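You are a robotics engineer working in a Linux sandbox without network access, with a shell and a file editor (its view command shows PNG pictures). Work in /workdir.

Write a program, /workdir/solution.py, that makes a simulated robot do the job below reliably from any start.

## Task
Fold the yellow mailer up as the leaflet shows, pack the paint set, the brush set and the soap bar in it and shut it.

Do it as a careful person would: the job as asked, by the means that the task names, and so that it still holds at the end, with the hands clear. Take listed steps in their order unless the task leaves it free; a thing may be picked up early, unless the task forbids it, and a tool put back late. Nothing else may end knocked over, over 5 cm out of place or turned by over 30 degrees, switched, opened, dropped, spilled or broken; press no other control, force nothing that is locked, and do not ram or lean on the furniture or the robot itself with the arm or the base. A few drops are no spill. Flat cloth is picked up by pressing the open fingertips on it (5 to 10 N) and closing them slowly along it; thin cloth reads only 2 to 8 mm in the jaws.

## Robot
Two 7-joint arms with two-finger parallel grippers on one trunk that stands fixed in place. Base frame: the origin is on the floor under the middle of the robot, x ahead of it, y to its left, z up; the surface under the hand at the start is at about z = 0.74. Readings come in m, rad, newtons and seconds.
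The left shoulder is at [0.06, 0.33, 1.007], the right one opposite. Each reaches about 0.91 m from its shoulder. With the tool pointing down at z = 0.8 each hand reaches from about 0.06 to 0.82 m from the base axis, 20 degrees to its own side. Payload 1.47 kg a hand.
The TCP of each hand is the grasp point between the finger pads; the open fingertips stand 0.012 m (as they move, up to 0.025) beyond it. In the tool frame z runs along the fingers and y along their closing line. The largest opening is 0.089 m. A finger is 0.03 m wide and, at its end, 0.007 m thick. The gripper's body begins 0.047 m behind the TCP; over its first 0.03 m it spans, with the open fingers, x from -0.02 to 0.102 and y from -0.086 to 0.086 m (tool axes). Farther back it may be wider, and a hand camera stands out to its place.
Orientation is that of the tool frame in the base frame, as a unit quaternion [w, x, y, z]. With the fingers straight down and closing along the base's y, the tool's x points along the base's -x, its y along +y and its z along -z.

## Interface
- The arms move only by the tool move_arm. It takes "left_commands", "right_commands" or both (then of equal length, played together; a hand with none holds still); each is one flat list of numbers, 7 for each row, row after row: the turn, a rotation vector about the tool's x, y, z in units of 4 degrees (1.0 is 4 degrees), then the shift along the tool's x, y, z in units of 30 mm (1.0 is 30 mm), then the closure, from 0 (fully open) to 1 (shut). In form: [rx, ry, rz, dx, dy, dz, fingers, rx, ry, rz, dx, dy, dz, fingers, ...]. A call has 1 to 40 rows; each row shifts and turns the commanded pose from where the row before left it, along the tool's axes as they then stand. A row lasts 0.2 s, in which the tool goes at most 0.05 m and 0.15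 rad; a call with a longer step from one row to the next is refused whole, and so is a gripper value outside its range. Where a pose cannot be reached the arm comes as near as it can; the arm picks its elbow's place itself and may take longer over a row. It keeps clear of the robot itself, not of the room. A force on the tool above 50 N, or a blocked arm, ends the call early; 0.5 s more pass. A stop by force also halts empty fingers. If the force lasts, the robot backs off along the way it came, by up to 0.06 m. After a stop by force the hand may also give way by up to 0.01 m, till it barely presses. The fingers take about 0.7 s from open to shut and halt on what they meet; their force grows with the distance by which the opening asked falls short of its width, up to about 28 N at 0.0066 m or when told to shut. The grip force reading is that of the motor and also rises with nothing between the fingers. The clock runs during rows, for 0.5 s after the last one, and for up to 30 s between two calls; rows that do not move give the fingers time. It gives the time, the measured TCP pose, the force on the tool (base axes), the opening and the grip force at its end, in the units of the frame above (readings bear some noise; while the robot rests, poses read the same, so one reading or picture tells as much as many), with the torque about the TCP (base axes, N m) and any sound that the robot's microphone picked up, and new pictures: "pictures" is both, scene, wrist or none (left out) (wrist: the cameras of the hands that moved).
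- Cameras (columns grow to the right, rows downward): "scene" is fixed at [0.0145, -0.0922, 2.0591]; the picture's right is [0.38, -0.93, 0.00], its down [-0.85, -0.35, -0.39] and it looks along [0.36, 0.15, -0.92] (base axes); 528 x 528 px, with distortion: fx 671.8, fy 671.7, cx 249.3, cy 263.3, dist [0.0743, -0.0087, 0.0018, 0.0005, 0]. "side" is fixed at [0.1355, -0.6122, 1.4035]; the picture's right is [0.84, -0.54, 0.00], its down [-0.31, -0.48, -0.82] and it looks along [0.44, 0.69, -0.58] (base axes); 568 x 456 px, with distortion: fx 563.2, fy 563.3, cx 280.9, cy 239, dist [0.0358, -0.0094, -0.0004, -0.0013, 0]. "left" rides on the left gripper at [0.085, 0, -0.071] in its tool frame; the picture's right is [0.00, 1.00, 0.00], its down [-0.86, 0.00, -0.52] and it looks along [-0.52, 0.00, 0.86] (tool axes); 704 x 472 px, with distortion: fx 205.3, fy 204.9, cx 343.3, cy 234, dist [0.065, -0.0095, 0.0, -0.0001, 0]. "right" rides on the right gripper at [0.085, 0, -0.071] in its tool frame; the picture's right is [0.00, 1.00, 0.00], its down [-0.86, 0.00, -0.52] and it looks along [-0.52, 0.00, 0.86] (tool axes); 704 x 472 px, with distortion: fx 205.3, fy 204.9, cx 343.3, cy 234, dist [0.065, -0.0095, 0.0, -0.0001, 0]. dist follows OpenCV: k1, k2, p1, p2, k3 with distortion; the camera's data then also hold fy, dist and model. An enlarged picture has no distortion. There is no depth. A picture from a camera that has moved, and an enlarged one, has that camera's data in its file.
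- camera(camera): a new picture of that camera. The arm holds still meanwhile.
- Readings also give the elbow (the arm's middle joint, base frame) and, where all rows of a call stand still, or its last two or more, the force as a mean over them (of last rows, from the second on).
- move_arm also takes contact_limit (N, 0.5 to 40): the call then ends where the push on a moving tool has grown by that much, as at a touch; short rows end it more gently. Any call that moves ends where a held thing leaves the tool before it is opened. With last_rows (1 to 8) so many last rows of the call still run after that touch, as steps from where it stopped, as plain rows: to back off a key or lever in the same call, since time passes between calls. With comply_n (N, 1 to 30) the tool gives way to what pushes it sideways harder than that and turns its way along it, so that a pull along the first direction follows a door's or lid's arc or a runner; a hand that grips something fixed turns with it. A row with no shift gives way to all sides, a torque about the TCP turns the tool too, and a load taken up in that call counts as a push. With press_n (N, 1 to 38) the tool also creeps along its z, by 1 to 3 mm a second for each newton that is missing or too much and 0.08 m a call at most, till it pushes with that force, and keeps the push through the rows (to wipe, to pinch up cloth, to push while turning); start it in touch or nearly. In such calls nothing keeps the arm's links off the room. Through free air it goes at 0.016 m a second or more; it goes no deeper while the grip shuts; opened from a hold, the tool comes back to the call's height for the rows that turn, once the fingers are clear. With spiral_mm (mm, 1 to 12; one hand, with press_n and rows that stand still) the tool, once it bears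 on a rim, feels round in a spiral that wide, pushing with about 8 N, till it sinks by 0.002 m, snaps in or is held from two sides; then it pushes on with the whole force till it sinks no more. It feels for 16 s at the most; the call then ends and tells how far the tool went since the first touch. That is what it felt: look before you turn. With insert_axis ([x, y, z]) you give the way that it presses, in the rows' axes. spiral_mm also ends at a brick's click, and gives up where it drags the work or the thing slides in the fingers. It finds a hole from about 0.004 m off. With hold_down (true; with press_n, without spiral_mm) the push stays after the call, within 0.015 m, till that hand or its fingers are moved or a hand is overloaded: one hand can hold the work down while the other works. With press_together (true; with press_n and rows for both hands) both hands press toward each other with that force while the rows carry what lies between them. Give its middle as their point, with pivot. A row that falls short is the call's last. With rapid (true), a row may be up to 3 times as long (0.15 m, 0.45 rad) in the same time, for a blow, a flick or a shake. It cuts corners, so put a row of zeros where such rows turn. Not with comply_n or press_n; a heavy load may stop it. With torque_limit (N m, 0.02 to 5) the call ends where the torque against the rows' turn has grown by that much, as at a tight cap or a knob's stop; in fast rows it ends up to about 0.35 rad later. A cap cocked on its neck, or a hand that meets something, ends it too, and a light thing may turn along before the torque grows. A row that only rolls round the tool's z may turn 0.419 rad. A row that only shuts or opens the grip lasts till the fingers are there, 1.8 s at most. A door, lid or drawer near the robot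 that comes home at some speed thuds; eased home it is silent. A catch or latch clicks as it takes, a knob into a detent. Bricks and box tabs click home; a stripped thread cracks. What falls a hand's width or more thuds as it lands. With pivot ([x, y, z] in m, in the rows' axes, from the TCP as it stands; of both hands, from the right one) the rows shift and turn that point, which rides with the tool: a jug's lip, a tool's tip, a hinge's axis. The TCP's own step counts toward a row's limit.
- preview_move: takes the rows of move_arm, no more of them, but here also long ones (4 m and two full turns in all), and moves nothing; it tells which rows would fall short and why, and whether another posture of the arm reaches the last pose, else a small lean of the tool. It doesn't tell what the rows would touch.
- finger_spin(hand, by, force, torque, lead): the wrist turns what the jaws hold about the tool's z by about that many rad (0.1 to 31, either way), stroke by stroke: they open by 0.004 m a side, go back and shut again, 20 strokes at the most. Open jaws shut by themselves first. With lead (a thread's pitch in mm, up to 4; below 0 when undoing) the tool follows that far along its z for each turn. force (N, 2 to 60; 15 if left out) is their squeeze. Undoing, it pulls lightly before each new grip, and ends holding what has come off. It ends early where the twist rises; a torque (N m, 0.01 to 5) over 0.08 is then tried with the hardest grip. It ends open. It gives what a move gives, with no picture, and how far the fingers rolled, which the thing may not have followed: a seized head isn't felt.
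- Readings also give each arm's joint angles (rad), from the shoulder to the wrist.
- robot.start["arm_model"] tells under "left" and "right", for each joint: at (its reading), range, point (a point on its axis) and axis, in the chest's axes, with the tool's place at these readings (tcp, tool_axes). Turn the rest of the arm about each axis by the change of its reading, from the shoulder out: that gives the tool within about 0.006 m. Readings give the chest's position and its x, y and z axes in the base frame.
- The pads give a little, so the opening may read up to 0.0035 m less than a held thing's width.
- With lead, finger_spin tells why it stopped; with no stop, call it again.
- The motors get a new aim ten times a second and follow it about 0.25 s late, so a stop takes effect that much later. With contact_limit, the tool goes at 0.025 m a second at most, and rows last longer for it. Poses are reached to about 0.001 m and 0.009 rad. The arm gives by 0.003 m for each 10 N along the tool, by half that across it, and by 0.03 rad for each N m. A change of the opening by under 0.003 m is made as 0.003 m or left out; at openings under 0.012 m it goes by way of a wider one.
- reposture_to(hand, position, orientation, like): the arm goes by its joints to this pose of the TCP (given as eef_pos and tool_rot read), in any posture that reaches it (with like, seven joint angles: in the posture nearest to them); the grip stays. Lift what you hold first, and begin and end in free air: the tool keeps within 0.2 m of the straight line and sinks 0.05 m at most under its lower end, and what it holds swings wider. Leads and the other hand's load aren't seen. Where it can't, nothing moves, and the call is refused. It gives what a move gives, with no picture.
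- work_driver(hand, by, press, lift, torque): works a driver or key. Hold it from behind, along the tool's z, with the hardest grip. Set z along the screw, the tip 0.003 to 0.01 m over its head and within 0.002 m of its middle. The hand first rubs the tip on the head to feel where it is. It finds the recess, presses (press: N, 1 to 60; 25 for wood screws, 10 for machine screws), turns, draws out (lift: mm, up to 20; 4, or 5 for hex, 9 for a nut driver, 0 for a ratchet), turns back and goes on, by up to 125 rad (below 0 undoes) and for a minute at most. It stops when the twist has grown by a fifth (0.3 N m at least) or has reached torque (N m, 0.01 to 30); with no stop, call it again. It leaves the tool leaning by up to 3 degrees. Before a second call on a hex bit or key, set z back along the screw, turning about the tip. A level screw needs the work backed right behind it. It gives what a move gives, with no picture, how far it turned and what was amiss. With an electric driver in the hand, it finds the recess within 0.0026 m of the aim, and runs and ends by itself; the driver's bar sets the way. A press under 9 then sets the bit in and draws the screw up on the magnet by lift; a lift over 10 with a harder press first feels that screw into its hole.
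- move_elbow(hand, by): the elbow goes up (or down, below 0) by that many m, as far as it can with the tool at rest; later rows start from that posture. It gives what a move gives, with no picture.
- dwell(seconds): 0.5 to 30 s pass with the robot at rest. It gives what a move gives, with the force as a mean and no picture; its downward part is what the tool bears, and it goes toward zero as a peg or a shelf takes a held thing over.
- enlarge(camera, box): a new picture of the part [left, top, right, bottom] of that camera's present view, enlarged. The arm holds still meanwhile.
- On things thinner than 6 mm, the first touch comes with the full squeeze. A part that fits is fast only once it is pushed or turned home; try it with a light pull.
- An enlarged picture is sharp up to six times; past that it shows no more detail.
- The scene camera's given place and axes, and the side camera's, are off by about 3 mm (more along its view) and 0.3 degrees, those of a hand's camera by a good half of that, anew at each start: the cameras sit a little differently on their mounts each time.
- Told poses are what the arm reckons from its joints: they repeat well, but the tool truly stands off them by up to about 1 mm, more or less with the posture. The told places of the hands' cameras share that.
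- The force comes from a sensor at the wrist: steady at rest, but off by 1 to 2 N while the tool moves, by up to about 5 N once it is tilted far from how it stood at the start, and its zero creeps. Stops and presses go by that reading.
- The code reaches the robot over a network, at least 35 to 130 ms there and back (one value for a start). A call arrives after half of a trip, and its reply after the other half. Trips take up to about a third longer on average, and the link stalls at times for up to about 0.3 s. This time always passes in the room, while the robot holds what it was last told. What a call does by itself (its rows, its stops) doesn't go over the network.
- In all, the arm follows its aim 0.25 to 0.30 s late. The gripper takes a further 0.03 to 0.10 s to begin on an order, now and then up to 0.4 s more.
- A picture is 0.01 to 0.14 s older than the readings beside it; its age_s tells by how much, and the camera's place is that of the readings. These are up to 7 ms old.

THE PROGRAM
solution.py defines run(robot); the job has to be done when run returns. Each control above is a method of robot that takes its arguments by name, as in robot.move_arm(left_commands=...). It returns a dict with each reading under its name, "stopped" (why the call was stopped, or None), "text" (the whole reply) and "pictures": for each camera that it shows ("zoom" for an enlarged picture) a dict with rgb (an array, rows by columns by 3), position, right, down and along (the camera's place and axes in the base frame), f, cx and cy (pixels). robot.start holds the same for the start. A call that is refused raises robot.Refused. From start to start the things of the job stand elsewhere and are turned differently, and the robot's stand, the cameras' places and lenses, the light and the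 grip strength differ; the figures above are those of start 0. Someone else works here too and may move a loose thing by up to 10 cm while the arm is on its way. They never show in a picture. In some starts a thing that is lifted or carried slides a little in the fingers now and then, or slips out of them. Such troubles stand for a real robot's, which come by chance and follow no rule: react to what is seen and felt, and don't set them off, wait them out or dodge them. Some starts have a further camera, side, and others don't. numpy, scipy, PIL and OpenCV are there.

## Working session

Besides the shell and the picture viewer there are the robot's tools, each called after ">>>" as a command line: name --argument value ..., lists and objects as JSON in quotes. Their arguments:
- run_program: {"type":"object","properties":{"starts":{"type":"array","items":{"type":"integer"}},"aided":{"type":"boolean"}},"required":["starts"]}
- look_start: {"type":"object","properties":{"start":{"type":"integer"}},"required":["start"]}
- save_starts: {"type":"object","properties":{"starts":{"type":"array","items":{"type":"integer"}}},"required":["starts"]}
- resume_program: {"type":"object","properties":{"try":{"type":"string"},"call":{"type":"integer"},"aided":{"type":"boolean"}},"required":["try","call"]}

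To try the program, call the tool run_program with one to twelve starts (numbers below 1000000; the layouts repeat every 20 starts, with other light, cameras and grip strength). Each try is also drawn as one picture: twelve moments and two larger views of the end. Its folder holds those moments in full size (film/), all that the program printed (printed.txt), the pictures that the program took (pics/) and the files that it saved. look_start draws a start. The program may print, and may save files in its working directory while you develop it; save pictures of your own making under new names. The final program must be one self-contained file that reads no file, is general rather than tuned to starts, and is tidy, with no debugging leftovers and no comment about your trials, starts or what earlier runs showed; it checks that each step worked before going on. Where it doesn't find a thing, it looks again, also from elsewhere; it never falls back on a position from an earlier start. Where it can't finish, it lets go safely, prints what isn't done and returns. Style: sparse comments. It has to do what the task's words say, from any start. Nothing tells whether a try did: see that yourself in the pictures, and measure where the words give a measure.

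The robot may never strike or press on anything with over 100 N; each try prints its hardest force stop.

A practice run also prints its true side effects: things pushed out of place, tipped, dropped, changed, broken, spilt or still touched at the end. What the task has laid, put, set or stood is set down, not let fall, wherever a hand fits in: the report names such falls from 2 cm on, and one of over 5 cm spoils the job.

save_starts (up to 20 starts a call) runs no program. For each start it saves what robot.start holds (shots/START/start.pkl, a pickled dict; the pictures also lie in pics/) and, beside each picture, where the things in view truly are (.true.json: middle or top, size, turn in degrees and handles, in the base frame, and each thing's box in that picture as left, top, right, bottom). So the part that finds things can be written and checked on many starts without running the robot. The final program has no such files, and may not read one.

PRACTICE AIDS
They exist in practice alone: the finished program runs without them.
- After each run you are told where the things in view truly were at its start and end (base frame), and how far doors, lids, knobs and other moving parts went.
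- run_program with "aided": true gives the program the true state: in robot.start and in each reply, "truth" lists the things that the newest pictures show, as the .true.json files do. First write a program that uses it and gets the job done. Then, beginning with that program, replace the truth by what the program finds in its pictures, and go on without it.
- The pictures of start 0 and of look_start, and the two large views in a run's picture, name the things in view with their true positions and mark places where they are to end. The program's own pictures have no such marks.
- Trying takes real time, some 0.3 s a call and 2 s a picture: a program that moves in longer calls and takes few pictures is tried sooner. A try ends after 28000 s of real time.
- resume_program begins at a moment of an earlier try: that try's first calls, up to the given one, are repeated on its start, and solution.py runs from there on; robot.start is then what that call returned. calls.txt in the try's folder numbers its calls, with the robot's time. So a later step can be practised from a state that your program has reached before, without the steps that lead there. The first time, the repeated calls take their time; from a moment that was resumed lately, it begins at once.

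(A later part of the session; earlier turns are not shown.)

```bash
cd /workdir; cat src/sight.py
```

```text
ITEMS = {"soap bar": (56, 40, 18), "paint set": (92, 52, 18), "brush set": (128, 30, 16)}
CAMERAS = ("scene", "left", "right")


def blank():
    """Each panel's parent and outline on the flat blank; the first edge is its crease."""
    mirrored = lambda points, i, k: [(i * u, k * v) for u, v in points]
    whole = lambda half: mirrored(half[:1], 1, -1) + half + mirrored(half[:0:-1], 1, -1)
    panels = {
        "floor": (None, whole([(-61.5, 93), (61.5, 93)])),
        "front": ("floor", whole([(-61.5, 90.3), (-124.5, 90.3), (-124.5, 11), (-116.5, 8), (-113.5, 1)])),
        "back": ("floor", whole([(61.5, 90.3), (124.5, 90.3)])),
        "lid": ("back", whole([(124.5, 82.7), (244, 82.7)])),
        "tuck": ("lid", whole([(244, 77.2), (281, 77.2), (295, 71.3), (301, 57.2)])),
    }
    ear = [(65, 90.3), (122, 90.3), (120, 122), (106.5, 147), (65, 147)]
    wing = [(128, 82.7), (238, 82.7), (218.5, 135.5), (178, 135.5), (163, 126), (141, 107), (130.5, 92)]
    for hand, k in SIDE.items():
        panels[hand + " front ear"] = "front", mirrored(ear, -1, k)
        panels[hand + " back ear"] = "back", mirrored(ear, 1, k)
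        panels[hand + " outer"] = "floor", mirrored([(-62.8, 93), (62.8, 93), (62.8, 156), (-62.8, 156)], 1, k)
        panels[hand + " top"] = hand + " outer", mirrored([(-60, 156), (60, 156), (60, 163), (-60, 163)], 1, k)
        panels[hand + " inner"] = hand + " top", mirrored([(-58.5, 163), (58.5, 163), (55.5, 225), (-55.5, 225)], 1, k)
        panels[hand + " wing"] = "lid", mirrored(wing, 1, k)
    return {name: (parent, np.array([(u, v, 0) for u, v in outline])) for name, (parent, outline) in panels.items()}


class Mailer:
    """The hinged card as a model: where its rims are, and which of them stand against the background."""

    def __init__(self):
        self.panels = blank()
        self.chart = np.full((1000, 1000), -1, np.int16)
        rims = []
        for i, (_, outline) in enumerate(self.panels.values()):
            cv2.fillPoly(self.chart, [np.rint(outline[:, 1::-1] * 2 + (500, 300)).astype(np.int32)], i)
            for a, b in zip(outline, np.roll(outline, -1, 0)):
                count = int(np.linalg.norm(b - a) / 5) + 1
                rims += [(i, *(a + (b - a) * (j + 0.5) / count + Z * z), *unit(b - a)) for j in range(count) for z in (0, CARD)]
        rims = np.array(rims)
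        self.owner, self.points, self.tangents = rims[:, 0].astype(int), rims[:, 1:4], rims[:, 4:]

    def frames(self, box, folds):
        frames = {None: box}
        for name, (parent, outline) in self.panels.items():
            along, off = unit(outline[1] - outline[0]), outline.mean(0) - outline[0]
            axis = np.cross(off - along * (off @ along), Z)
            frames[name] = frames[parent] @ about(outline[0] + Z * CARD / 2, axis, folds.get(name, 0))
        return list(frames.values())[1:]

    def rims(self, frames):
        R, p = np.array([f.R for f in frames])[self.owner], np.array([f.p for f in frames])[self.owner]
        return np.einsum("nij,nj->ni", R, self.points) + p, np.einsum("nij,nj->ni", R, self.tangents)

    def faces(self, folds):
        """Points spread over the card, in the mailer's frame."""
        cells = self.chart[::56, 24::56]
        return np.vstack([frame @ np.pad(np.argwhere(cells == i) * 28.0 - (150, 238), ((0, 0), (0, 1)))
                          for i, frame in enumerate(self.frames(flat(0, 0, 0), folds))])

    def covers(self, frames, eye, points):
        hit = np.zeros(len(points), bool)
        for i, frame in enumerate(frames):
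            start, ray = frame.inverse() @ eye, (points - eye) @ frame.R
            for z in (0, CARD):
                far = (z - start[2]) / (ray[:, 2] + 1e-9)
                cell = np.clip((start[:2] + ray[:, :2] * far[:, None]) * 2 + (300.5, 500.5), 0, 999).astype(int)
                hit |= (self.chart[cell[:, 0], cell[:, 1]] == i) & (far > 0)
        return hit

    def skyline(self, frames, eye):
        """The rim points on the silhouette, each with its outward direction."""
        points, tangents = self.rims(frames)
        out = np.cross(tangents, points - eye)
        out /= np.linalg.norm(out, axis=1, keepdims=True) + 1e-9
        ahead, behind = (self.covers(frames, eye, points + out * k) for k in (0.9, -0.9))
        chosen = np.flatnonzero(ahead != behind)
        return chosen, np.where(ahead[chosen, None], -out[chosen], out[chosen])


def filled(mask):
    mask = cv2.morphologyEx(mask, cv2.MORPH_CLOSE, np.ones((3, 3)))
    return cv2.drawContours(mask, cv2.findContours(mask, cv2.RETR_EXTERNAL, cv2.CHAIN_APPROX_NONE)[0], -1, 1, -1)


class View:
    """A picture, sorted by colour, with its camera's place."""

    def __init__(self, name, picture):
        self.name, self.picture = name, picture
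        self.drift = np.zeros(6)
        self.rgb = cv2.GaussianBlur(picture["rgb"].astype(np.float32), (0, 0), 0.7) + 8

    def sort(self, cloth):
        """Colours are judged against that of the table."""
        r, g, b = np.log(self.rgb / cloth).astype(np.float32).transpose(2, 0, 1)
        light = (r + g + b) / 3
        glare = self.rgb.min(2) > 250
        self.table = (np.abs(b - r) < 0.17) & (np.abs(g - (r + b) / 2) < 0.07) & (light > -0.85) & ~glare
        self.card = (g - b > 0.5) & (r > g)
        self.marks = {"soap bar": (r - g > 0.4) & (g - b < 0.2), "paint set": b - r > 0.45, "brush set": (g - r > 0.1) & (g - b > 0.3)}
        self.label = (light > 0.05) & (r - b > 0.15) & ~self.card | glare
        # In the mailer's shade only the hues are left to go by.
        self.pale = (r - b > 0.2) & (g - b > 0.04) & (g - b < 0.5) & (r - g < 0.36) & (light > -0.9) | glare
        self.stripes = {**self.marks, "paint set": b - r > 0.27}
        printed = (self.label | np.any(list(self.marks.values()), 0)).astype(np.uint8)
        other = (~self.table & ~self.card).astype(np.uint8)
        sharp, blurred = filled(printed), filled(cv2.dilate(printed, np.ones((3, 3))) & other)
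        self.things = (sharp, sharp), (sharp, sharp | other), (blurred, blurred | other)
        solid = cv2.morphologyEx(((g - b > 0.85) & (r > g)).astype(np.uint8), cv2.MORPH_OPEN, np.ones((3, 3)))
        _, parts, stats, _ = cv2.connectedComponentsWithStats(solid)
        solid = (solid > 0) & (stats[parts, 4] > 150)
        contours = cv2.findContours(self.card.astype(np.uint8), cv2.RETR_LIST, cv2.CHAIN_APPROX_NONE)[0]
        at = np.vstack([np.zeros((0, 1, 2), int), *contours])[::2, 0]
        soft = cv2.GaussianBlur(self.card.astype(np.float32), (0, 0), 1.5)
        out = -np.column_stack([cv2.Sobel(soft, -1, *d)[at[:, 1], at[:, 0]] for d in ((1, 0), (0, 1))])
        out /= np.linalg.norm(out, axis=1, keepdims=True) + 1e-9
        good = self.read(solid, at - 2.5 * out) & self.read(self.table, at + 3.5 * out) & self.read(self.table, at + 6 * out)
        self.edges, self.outward = (at + 0.15 * out)[good], out[good]

    @staticmethod
    def read(image, pixels):
        x, y = np.moveaxis(np.rint(pixels).astype(int), -1, 0)
        inside = (x >= 0) & (y >= 0) & (x < image.shape[1]) & (y < image.shape[0])
        return image[y * inside, x * inside] * inside.reshape(inside.shape + (1,) * (image.ndim - 2))

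    def pose(self):
        axes = np.column_stack([self.picture[k] for k in ("right", "down", "along")])
        told = Pose((self.picture["position"] - TABLE) * 1e3, axes)
        return told @ Pose(self.drift[:3], Rotation.from_rotvec(np.radians(self.drift[3:])).as_matrix())

    def project(self, points):
        x, y, z = np.moveaxis(self.pose().inverse() @ points, -1, 0)
        seen = z > np.hypot(x, y) / 2.1
        x, y = (c / np.where(seen, z, np.inf) for c in (x, y))
        k1, k2, p1, p2, _ = self.picture["dist"]
        rr = x * x + y * y
        bulge = 1 + k1 * rr + k2 * rr * rr
        column = self.picture["f"] * (x * bulge + 2 * p1 * x * y + p2 * (rr + 2 * x * x)) + self.picture["cx"]
        row = self.picture["fy"] * (y * bulge + 2 * p2 * x * y + p1 * (rr + 2 * y * y)) + self.picture["cy"]
        return np.where(seen[..., None], np.stack([column, row], -1), -1e4)

    def above(self, image, points):
        return self.read(image, self.project(points))


def grid(middle, reach, pitch):
    """Points of the table top; rows run along x and columns along y."""
    x, y = (np.arange(m - r, m + r, pitch) for m, r in zip(middle, reach))
    return np.stack([*np.meshgrid(x, y, indexing="ij"), np.zeros((len(x), len(y)))], -1)


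class Sight:
    def __init__(self):
        self.mailer = Mailer()
        self.cloth = {}
        self.drift = np.zeros(18)
        self.trust = np.diag(1 / vec(3, 3, 6, 0.3, 0.3, 0.3, *[1.6, 1.6, 3, 0.17, 0.17, 0.17] * 2) ** 2)

    def view(self, name, picture):
        view = View(name, picture)
        if name not in self.cloth:
            r, g, b = (colours := view.above(view.rgb, grid((600, 0), (200, 450), 6)).reshape(-1, 3)).T
            bluish = (b > 0.97 * r) & (g > 1.02 * r) & (g > 50)
            self.cloth[name] = np.median(colours[bluish], 0) if bluish.sum() > 300 else vec(112, 128, 138)
        view.sort(self.cloth[name])
        self.correct([view], self.drift)
        return view

    @staticmethod
    def correct(views, drift):
        for view in views:
            view.drift = drift.reshape(3, 6)[CAMERAS.index(view.name)]

    def fit(self, views, box, folds, loose, scales):
        """Fits place, loose folds and the cameras' mounts to the card's outline.

        Returns the share of the seen outline that the model explains, the result and the normal matrix."""
        names = list(loose)
        first = vec(*self.drift, *box.p[:2], box.heading, *(folds.get(n, 0) for n in names))
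        prior = np.diag(1 / vec(*[np.inf] * 18, 150, 150, 40, *loose.values()) ** 2)
        prior[:18, :18] = self.trust
        state = first.copy()
        shape = lambda s: (flat(*s[18:21]), {**folds, **dict(zip(names, s[21:]))})
        nudges = np.eye(len(state)) * 0.05
        for scale in scales:
            frames = self.mailer.frames(*shape(state))
            points = self.mailer.rims(frames)[0]
            shifts = [self.mailer.rims(self.mailer.frames(*shape(state + d)))[0] - points for d in nudges[18:]]
            normal, pull, misses = prior.copy(), prior @ (first - state), [np.zeros(0)]
            for view in views:
                self.correct([view], state[:18])
                camera = view.pose()
                chosen, out = self.mailer.skyline(frames, camera.p)
                at = view.project(points[chosen])
                across = view.project(points[chosen] + out) - at
                along = view.project(points[chosen] + np.cross(out, points[chosen] - camera.p) / 400) - at
                facing = along[:, ::-1] * (1, -1) / (np.linalg.norm(along, axis=1, keepdims=True) + 1e-9)
                zoom = (facing * across).sum(1)
                facing, zoom = facing * np.sign(zoom)[:, None], np.abs(zoom)
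                seen = np.flatnonzero((zoom > 0.05) & (zoom < 20))
                if not len(seen) or not len(view.edges):
                    continue
                weight = (6 + 2 * scale) * np.median(zoom[seen])
                j = seen[cKDTree(np.c_[at, facing * weight][seen]).query(np.c_[view.edges, view.outward * weight])[1]]
                miss = ((view.edges - at[j]) * facing[j]).sum(1) / zoom[j]
                apart = np.maximum(np.abs(miss), np.linalg.norm(view.edges - at[j], axis=1) / zoom[j] - 5)
                slopes = np.zeros((len(j), len(state)))
                slopes[:, 18:] = np.column_stack([(s[chosen[j]] * out[j]).sum(1) for s in shifts]) / 0.05
                k = 6 * CAMERAS.index(view.name)
                slopes[:, k:k + 3] = -out[j] @ camera.R
                slopes[:, k + 3:k + 6] = -np.radians(np.cross(points[chosen[j]] - camera.p, out[j]) @ camera.R)
                noise = np.hypot(0.6, 0.4 / zoom[j])
                share = 1 / (1 + (apart / (scale * noise)) ** 2) ** 2 / (scale * noise) ** 2 / np.maximum(zoom[j], 0.5) / 25
                normal += (slopes.T * share) @ slopes
                pull += (slopes.T * share) @ miss
                misses.append(apart / noise)
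            state = state + np.linalg.solve(normal, pull)
        misses = np.concatenate(misses)
        return (misses < 3).sum() / (len(misses) + 10), shape(state), state[:18], normal

    def follow(self, views, box, options, loose):
        """The mailer's place and folds, given where it last stood and the sets of folds it may have; None if nothing fits."""
        loose = {name: loose.get(name, 2) for name in self.mailer.panels if name != "floor"}
        best = (0,)
        for places in (lambda folds: [box] if box else [], lambda folds: self.guesses(views, folds)):
            for folds in options:
                for place in places(folds):
                    share, found, drift, normal = self.fit(views, place, folds, loose, (16, 8, 5, 3, 2, 1.5, 1.5))
                    faces = found[0] @ self.mailer.faces(found[1])
                    score = share - np.mean([view.above(view.table, faces) for view in views])
                    self.correct(views, self.drift)
                    best = max(best, (score, found, drift, normal), key=lambda fit: fit[0])
            self.share = best[0]
            if best[0] > 0.72:
                break
        if best[0] < 0.6:
            return None
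        _, found, self.drift, normal = best
        self.trust = np.linalg.inv(np.linalg.inv(normal)[:18, :18])
        self.correct(views, self.drift)
        return found

    def guesses(self, views, folds):
        """The places at which the mailer would best cover the largest yellow patch."""
        points = grid((550, 0), (420, 600), 6)
        votes = sum(v.above(v.card, points).astype(int) - v.above(v.table, points) for v in views)
        count, _, stats, middles = cv2.connectedComponentsWithStats((votes > 0).astype(np.uint8))
        if count < 2:
            return []
        column, row = middles[1 + stats[1:, 4].argmax()].astype(int)
        places = grid(points[row, column, :2], (150, 150), 15).reshape(-1, 3)
        marks = self.mailer.faces(folds)
        best = []
        for heading in range(-180, 180, 12):
            spread = places[:, None] + flat(0, 0, heading) @ marks
            score = sum(v.above(v.card.astype(np.int8) - v.table, spread).sum(1) for v in views)
            best.append((score.max(), *places[score.argmax(), :2], heading))
        return [flat(*place[1:]) for place in sorted(best)[-4:]]

    @staticmethod
    def item(views, name, around=(600, 0), reach=(450, 750), floor=0):
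        """An item's place, from the patch that its bottom and its printed top both cover in a picture."""
        length, width, height = ITEMS[name]
        points, best = grid(around, reach, 1.5), (9, None)
        # The paint set's label bears a little pink, too.
        least = 0.11 if name == "soap bar" else 0.04
        for view in views:
            low, high = (view.project(points + Z * z) for z in (floor, floor + height))
            label, marked = view.read(view.label, high), view.read(view.marks[name], high) | view.read(view.marks[name], low)
            for top, whole in view.things:
                patch = cv2.morphologyEx(view.read(whole, low) & view.read(top, high), cv2.MORPH_OPEN, np.ones((3, 3)))
                _, parts, stats, _ = cv2.connectedComponentsWithStats(patch)
                share = lambda mask: np.bincount(parts[mask], minlength=len(stats)) / np.maximum(stats[:, 4], 1)
                area = stats[:, 4] * 1.5 ** 2 / (length * width)
                for i in np.flatnonzero((area > 0.55) & (area < 1.5) & (share(marked) > least) & (share(label) > 0.3)):
                    middle, sides, angle = cv2.minAreaRect(points[parts == i][:, :2].astype(np.float32))
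                    misfit = np.abs(np.sort(sides) + 1.5 - (width, length)).max()
                    place = flat(*middle, angle + 90 * (sides[0] < sides[1]))
                    ring = place @ [((length / 2 + 25) * cos(a), (width / 2 + 25) * sin(a), floor) for a in range(0, 360, 15)]
                    if misfit < best[0] and view.above(view.table | view.card, ring).mean() > 0.35:
                        best = misfit, place
        return best[1]

    @staticmethod
    def piled(views, name, around, others):
        """The place of an item that lies on or against others, from the stripe and the label on its top."""
        length, width, height = ITEMS[name]
        places = grid(around[:2], (105, 105), 3).reshape(-1, 3) + Z * around[2]
        for other, below in others.items():
            places[(2 * np.abs(below.inverse() @ places) < ITEMS[other])[:, :2].all(1), 2] = below.p[2] + ITEMS[other][2]
        rows = [[(u * length, v * width, height) for u in np.linspace(-0.46, 0.46, 8)] for v in (0.41, 0.2, -0.3)]
        scores = []
        for heading in range(0, 360, 5):
            stripe, *label = (places[:, None] + flat(0, 0, heading) @ row for row in rows)
            scores.append(sum((v.above(v.stripes[name], stripe).mean(1) * v.above(v.pale, np.hstack(label)).mean(1)) ** 2 for v in views))
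        if np.max(scores) < 0.25:
            return None
        turns, spots = np.nonzero(scores > 0.85 * np.max(scores))
        return Pose(np.median(places[spots], 0), turn(Z, bearing((cos(5 * turns).sum(), sin(5 * turns).sum()))))

    @staticmethod
    def front_edge(views):
        points = grid((400, 0), (300, 450), 2)
        bare = np.any([v.above(v.table, points) for v in views], 0)
        covered = np.any([v.above(v.card, points) for v in views], 0)
        share = bare.sum(1) / np.maximum((bare | ~covered).sum(1), 1)
        rise = np.convolve(share, np.repeat([1, -1], 12), "valid")
        return points[rise.argmax() + 12, 0, 0] if rise.max() > 4 else None
```

```bash
cd /workdir; sed -n 1,330p src/job.py
```

```text
class Worker(Arms):
    """Moves and looks, with poses given in the mailer's frame."""

    def __init__(self, robot):
        super().__init__(robot)
        self.sight = Sight()
        self.box, self.loose, self.views = None, {}, []
        self.folds = dict.fromkeys(self.sight.mailer.panels, 0)

    def shoot(self, names=CAMERAS):
        return [self.sight.view(name, self.call("camera", camera=name)["pictures"][name]) for name in names]

    def expect(self, folds, spread=12):
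        self.folds.update(folds)
        self.loose.update(dict.fromkeys(folds, spread))

    def look(self, options=({},)):
        """Finds the mailer; the options are other ways in which it may be folded."""
        self.views = self.shoot()
        loose = {**self.loose, **{name: 8 for folds in options for name in folds}}
        found = self.sight.follow(self.views, self.box, [{**self.folds, **folds} for folds in options], loose)
        need(found, "the mailer isn't seen as it should be")
        (self.box, self.folds), self.loose = found, {}

    def move(self, hand, path, **how):
        path = path if isinstance(path, list) else [path]
        return self.go(**{hand: [self.box @ p for p in path]}, **how)

    def approach(self, hand, pose, by=25, height=HIGH, speed=60):
        self.travel(hand, (self.box @ pose).back(by), height)
        self.move(hand, pose, speed=speed)

    def hover(self, hand, pose, height=HIGH):
        """Goes to a pose near the loose mailer and makes sure that it still stands there."""
        for _ in range(4):
            before = self.box
            self.travel(hand, before @ pose, height)
            self.look()
            if apart(before, self.box) < 15:
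                return self.move(hand, pose)
        raise Trouble("the mailer keeps moving")

    def pinch(self, hand, pose, what):
        self.move(hand, pose.opened(0), rest=4)
        need(1.5 < self.gap(hand) < 5, f"the {what} isn't in the {hand} hand")
        self.holding.add(hand)

    def leave(self, hand, by=60, gap=None):
        self.holding.discard(hand)
        if gap is not None:
            self.go(**{hand: self.aimed[hand].opened(gap)}, rest=1)
        self.go(**{hand: self.aimed[hand].back(by)}, speed=120)

    def park(self, hand):
        self.travel(hand, resting(hand))
        if np.abs(np.subtract(self.last[hand + "_joint angles"], REST)).max() > 0.5:
            self.unwind(hand)

    def press(self, hand, force, pull=None):
        """Presses down; with pull, it also draws toward the robot with that force."""
        for _ in range(4):
            felt = self.force(hand)
            missing = vec(0 if pull is None else pull - felt[0], 0, max(0, force - felt[2]))
            if np.linalg.norm(missing) > 3:
                self.go(**{hand: self.aimed[hand].moved(-missing / (2, 2, 2.8))}, speed=20, rest=1)

    def let_go(self):
        """Frees the hands after a mishap: what is carried is set down, and the hand that holds the mailer down leaves last."""
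        for hand in sorted(SIDE, key=lambda hand: (self.force(hand)[2] > 6, hand in self.holding, self.aimed[hand].p[2])):
            carrying = self.holding == {hand} and self.gap(hand) > 1.5 and self.last[hand + "_grip_force"] > 4
            self.holding.discard(hand)
            drop = self.aimed[hand].p[2] - (0 if self.gap(hand) > 20 else 40)
            with suppress(Trouble):
                if carrying and drop > 0:
                    self.go(**{hand: self.aimed[hand].moved(-Z * drop)}, speed=25, options={"contact_limit": 4})
                if self.aimed[hand].p[2] < HIGH - 20:
                    self.leave(hand, 80, min(OPEN, self.gap(hand) + 16) if self.gap(hand) > 1 else None)
        for hand in SIDE:
            with suppress(Trouble):
                self.park(hand)

    def attempt(self, step, arguments, options):
        """Does a step; after a mishap it looks at what has become of the mailer and tries again."""
        for tries in range(7):
            try:
                if tries:
                    self.expect({name: angle for name, angle in self.folds.items() if angle > 10}, 8)
                    self.look([{}] + options)
                getattr(self, step)(*arguments)
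                return True
            except Trouble as trouble:
                print(f"{step.replace('_', ' ')}: {trouble}")
                self.let_go()
        return False


class Packer(Worker):
    """Finds the table and the things to pack, and carries them."""

    def survey(self):
        first = [self.sight.view(name, self.robot.start["pictures"][name]) for name in CAMERAS]
        found = self.sight.follow(first, None, [self.folds], {})
        self.box = found[0] if found else None
        for hand in SIDE:
            self.park(hand)
        self.look()
        self.sight.correct(first, self.sight.drift)
        views = self.views + first
        self.edge = self.sight.front_edge(views)
        need(self.edge, "the table's edge isn't seen")
        self.ground = grid((550, 0), (450, 750), 5)
        bare = np.any([view.above(view.table, self.ground) for view in views], 0) & (self.ground[..., 0] > self.edge)
        self.bare = cv2.medianBlur(bare.astype(np.uint8), 5) > 0
        self.brink = flat(max(self.edge + 82, 323), 0, 0)
        self.bench = flat(np.clip(520, self.edge + 95, self.edge + 300), 0, 0)
        self.midway = flat(min(self.bench.p[0], self.edge + 135), 0, 0)
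        self.items, self.packed = {name: self.sight.item(views, name) for name in ITEMS}, {}
        for name in ITEMS:
            self.items[name] = self.items[name] or self.seek(name)

    def inside(self, place):
        return (np.abs(self.box.inverse() @ place.p)[:2] < (62, 93)).all()

    def check_items(self):
        """Takes the items' places from the last look; one that lies outside the mailer counts as not packed."""
        for name in ITEMS:
            seen = self.sight.item(self.views, name)
            if seen and (name in self.items or not self.inside(seen)):
                self.items[name] = seen

    def find(self, views, name, *where):
        seen = self.sight.item(views, name, *where)
        newest = {view.name: view for view in self.views + views}.values()
        loose = {other: place for other, place in self.items.items() if place and other != name}
        if not seen or self.inside(seen):
            packed = {other: self.box @ place for other, place in self.packed.items() if other != name}
            seen = self.sight.piled(newest, name, self.box @ (Z * slot(name, "left").p), packed) or seen
        for place in loose.values():
            seen = seen or self.sight.piled(newest, name, place.p * (1, 1, 0), loose)
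        return seen

    def seek(self, name):
        self.views = self.shoot()
        spot = self.find(self.views, name)
        lookouts = [Pose([x, y, HIGH], aim(-Z, X), OPEN) for x, y in ((420, 400), (420, -400), (600, 300), (600, -300))]
        if self.folds["back"] > 45:
            lookouts.insert(0, self.box @ Pose([-15, 10, 100], aim(-Z, -X), 60))
        for pose in lookouts:
            if spot is None:
                hand = "left" if pose.p[1] > -200 else "right"
                self.travel(hand, pose)
                spot = self.find(self.shoot(["scene", hand]), name)
                self.park(hand)
        need(spot, f"the {name} isn't seen")
        return spot

    def patch(self, *shapes):
        """The cells of the table's map that lie within the hulls of some sets of points."""
        cells = np.zeros(self.bare.shape, np.uint8)
        for points in shapes:
            corners = np.rint((points - self.ground[0, 0])[:, 1::-1] / 5).astype(np.int32)
            cv2.fillConvexPoly(cells, cv2.convexHull(corners), 1)
        return cells > 0

    def footprint(self, name, margin):
        half = vec(*ITEMS[name][:2], 0) / 2 + margin
        return self.patch(self.items[name] @ (half * [(1, 1, 0), (1, -1, 0), (-1, -1, 0), (-1, 1, 0)]))

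    def work_area(self, dragging):
        shapes = [[(place.p[0] + u, v, 0) for place in (self.midway, self.bench) for u in (-130, 190) for v in (-335, 335)]]
        if dragging:
            places = [between(self.box, self.brink, t) for t in np.linspace(0, 1, 8)] + [self.midway]
            shapes += [place @ (self.sight.mailer.points * 1.05) for place in places]
        return self.patch(*map(np.array, shapes))

    def item_grip(self, name):
        """The hand for an item, the item's frame with x toward the camera, the grip in it and a sideways lean."""
        spot, (_, width, height) = self.items[name], ITEMS[name]
        hand = "left" if spot.p[1] > 0 else "right"
        gap = width + (13 if self.inside(spot) else 24)
        choices = []
        for place in (spot, spot @ flat(0, 0, 180)):
            twist = abs(wrap(place.heading - bearing(spot.p - SHOULDER[hand])))
            camera = place @ (X * 110)
            crowded = camera[0] > self.edge + 470 and abs(camera[1]) < 400 or self.inside(spot) and camera[0] > self.box.p[0] + 30
            for pitch in range(-30, 31, 5):
                for roll in range(-8, 9, 4):
                    tip = max(height - 9, 3 + 16 * sin(abs(pitch)) + 45 * sin(abs(roll)))
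                    grip, lean = Pose(Z * tip, turn(Y, pitch) @ aim(-Z, X), gap), about(Z * tip, X, roll)
                    if np.linalg.norm(wrist_from_shoulder(hand, place @ lean @ grip)) < REACH:
                        cost = abs(pitch) + 3 * abs(roll) + twist / 100 + 500 * (twist > 160) + 100 * crowded
                        choices.append((cost, len(choices), place, grip, lean))
        need(choices, f"the {name} is out of reach")
        return hand, *min(choices)[2:]

    def take(self, name):
        """Lifts an item a little; returns the hand and its grip in the item's frame."""
        width = ITEMS[name][1]
        for _ in range(6):
            hand, place, grip, lean = self.item_grip(name)
            self.reach(hand, (place @ lean @ grip).back(70))
            seen = self.find(self.shoot([hand]), name, place.p[:2], (200, 200))
            if seen is None:
                self.park(hand)
                self.items[name] = self.seek(name)
                continue
            self.items[name] = seen
            if np.linalg.norm(seen.p - place.p) > 25 or abs(wrap(seen.heading - place.heading, 180)) > 15:
                continue
            if self.inside(seen) and (np.abs(self.box.inverse() @ seen.p - slot(name, hand).p)[:2] > (18, 9)).any():
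                self.centre(hand, name)
                continue
            pose = Pose(seen.p, turn(Z, place.heading + wrap(seen.heading - place.heading, 180))) @ lean @ grip
            self.go(**{hand: pose.back(28)}, speed=70)
            self.go(**{hand: pose}, speed=25, options={"contact_limit": 8})
            self.go(**{hand: self.aimed[hand].opened(width - 3)}, rest=4)
            self.go(**{hand: self.aimed[hand].moved(Z * 30)}, speed=80, rest=1)
            if self.carries(hand, name):
                self.holding.add(hand)
                return hand, grip.opened(width - 3)
            self.note("missed", hand)
            self.leave(hand, 60, grip.gap)
        raise Trouble(f"the {name} couldn't be picked up")

    def reach(self, hand, pose):
        """Goes to a pose over an item; over the mailer the hand comes down in front of the lid."""
        if self.inside(pose) and not self.inside(self.aimed[hand]):
            self.travel(hand, Pose(self.box @ vec(-25, 0, 110), pose.R, pose.gap))
        self.travel(hand, pose, 0 if self.inside(pose) else HIGH)

    def centre(self, hand, name):
        """Drags an item that has fallen into the mailer by its top to where the jaws fit round it."""
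        spot, holder = self.box.inverse() @ self.items[name], OTHER[hand]
        way = self.box.R @ (slot(name, hand).p - spot.p) * (1, 1, 0)
        self.approach(holder, rim_hold(SIDE[holder]), 30, speed=25)
        self.press(holder, 16)
        top = Pose(spot.p + Z * 12, aim(-Z, -X), 0)
        self.move(hand, top.back(65), rest=2)
        self.move(hand, top, speed=25, options={"contact_limit": 3})
        pressed = self.aimed[hand].back(-1)
        self.go(**{hand: [pressed, pressed.moved(way)]}, speed=25, rest=1)
        self.note("centred", hand, holder)
        self.leave(hand, 70)
        self.leave(holder, 40)
        self.park(holder)
        self.items[name] = self.items[name].moved(way)

    def carries(self, hand, name):
        return abs(self.gap(hand) - ITEMS[name][1]) < 2 and self.last[hand + "_grip_force"] > 4

    def set_down(self, hand, name, pose):
        self.go(**{hand: pose.moved(Z * 12)}, speed=80)
        for force in (3, 6):
            self.go(**{hand: pose.moved(-Z * 3)}, speed=12, options={"contact_limit": force})
            need(self.carries(hand, name), f"the {name} has left the hand")
            if self.pose(hand).p[2] < pose.p[2] + 4:
                break
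        need(self.pose(hand).p[2] < pose.p[2] + 9, f"the {name} doesn't go all the way down")
        self.note("down " + name, hand)
        self.leave(hand, 30, ITEMS[name][1] + 6)

    def handy(self, hand):
        """The cells of the table's map on a hand's side that it reaches with ease."""
        away = np.linalg.norm((self.ground - SHOULDER[hand])[..., :2], axis=2)
        return (np.abs(away - 450) < 150) & (self.ground[..., 1] * SIDE[hand] > 0)

    def carry(self, hand, name, goal):
        """Carries an item low over the table, by a point that keeps it from passing over the others."""
        start = self.aimed[hand]
        others = [self.footprint(other, 0) for other in self.items if other != name]
        free = self.patch(self.ground[self.bare]) & ~np.any(others, 0)
        risk = np.maximum(0, ITEMS[name][0] / 2 + 25 - 5 * cv2.distanceTransform(free.astype(np.uint8), cv2.DIST_L2, 3))
        points = np.vstack([goal.p, self.ground[self.handy(hand) & self.bare & ~self.work_area(False)]]) * (1, 1, 0)
        cost = 30.0 * (np.arange(len(points)) > 0)
        for end in (start.p * (1, 1, 0), points[0]):
            cells = (np.linspace(end, points, 20) - self.ground[0, 0])[..., 1::-1] / 5
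            cost += np.linalg.norm(points - end, axis=1) * (1 + View.read(risk, cells).mean(0) / 3)
        self.note(f"via {cost.argmin()} {points[cost.argmin()]} from {start.p} to {goal.p}")
        if cost.argmin():
            self.travel(hand, Pose(points[cost.argmin()] + Z * start.p[2], start.R), 42)
        self.travel(hand, goal, 42)

    def stow(self, name, area):
        """Sets an item down beside the area where the mailer is folded."""
        length, width, _ = ITEMS[name]
        hand, grip = self.take(name)
        taken = np.any([area] + [self.footprint(other, 25) for other in self.items if other != name], 0)
        free = (self.bare | self.footprint(name, 15)) & ~taken
        room = cv2.erode(free.astype(np.uint8), np.ones((length // 5 + 8, width // 5 + 8)), borderValue=0) > 0
        room &= self.handy(hand)
        need(room.any(), f"there is no room for the {name}")
        spots = self.ground[room]
        spot = flat(*spots[np.linalg.norm(spots - self.bench.p - SIDE[hand] * Y * 410, axis=1).argmin(), :2], 0)
        self.carry(hand, name, (spot @ grip).moved(Z * 30))
        self.set_down(hand, name, spot @ grip)
        self.items[name] = spot
        self.park(hand)

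    def in_the_way(self, dragging):
        area = self.work_area(dragging)
        return [name for name in self.items if (area & self.footprint(name, 5)).any()]

    def too_far(self, name):
        return self.item_grip(name)[2].R[2, 2] > -0.999

    def clear(self, dragging=False):
        self.check_items()
        for name in self.items:
            if name in self.in_the_way(dragging) or self.too_far(name):
                self.stow(name, self.work_area(dragging))

    def pack(self, name):
        self.check_items()
        if name not in self.items:
            return
        if self.too_far(name):
            self.stow(name, self.work_area(False))
        try:
            hand, grip = self.take(name)
        except Trouble:
            if not self.inside(self.items[name]):
                raise
            print(f"The {name} is left as it has fallen into the mailer.")
            self.packed[name] = self.box.inverse() @ self.items.pop(name)
            return self.let_go()
        side, place = SIDE[hand], slot(name, hand)
        u, v, _ = place.p
        start = self.box.inverse() @ self.aimed[hand]
```

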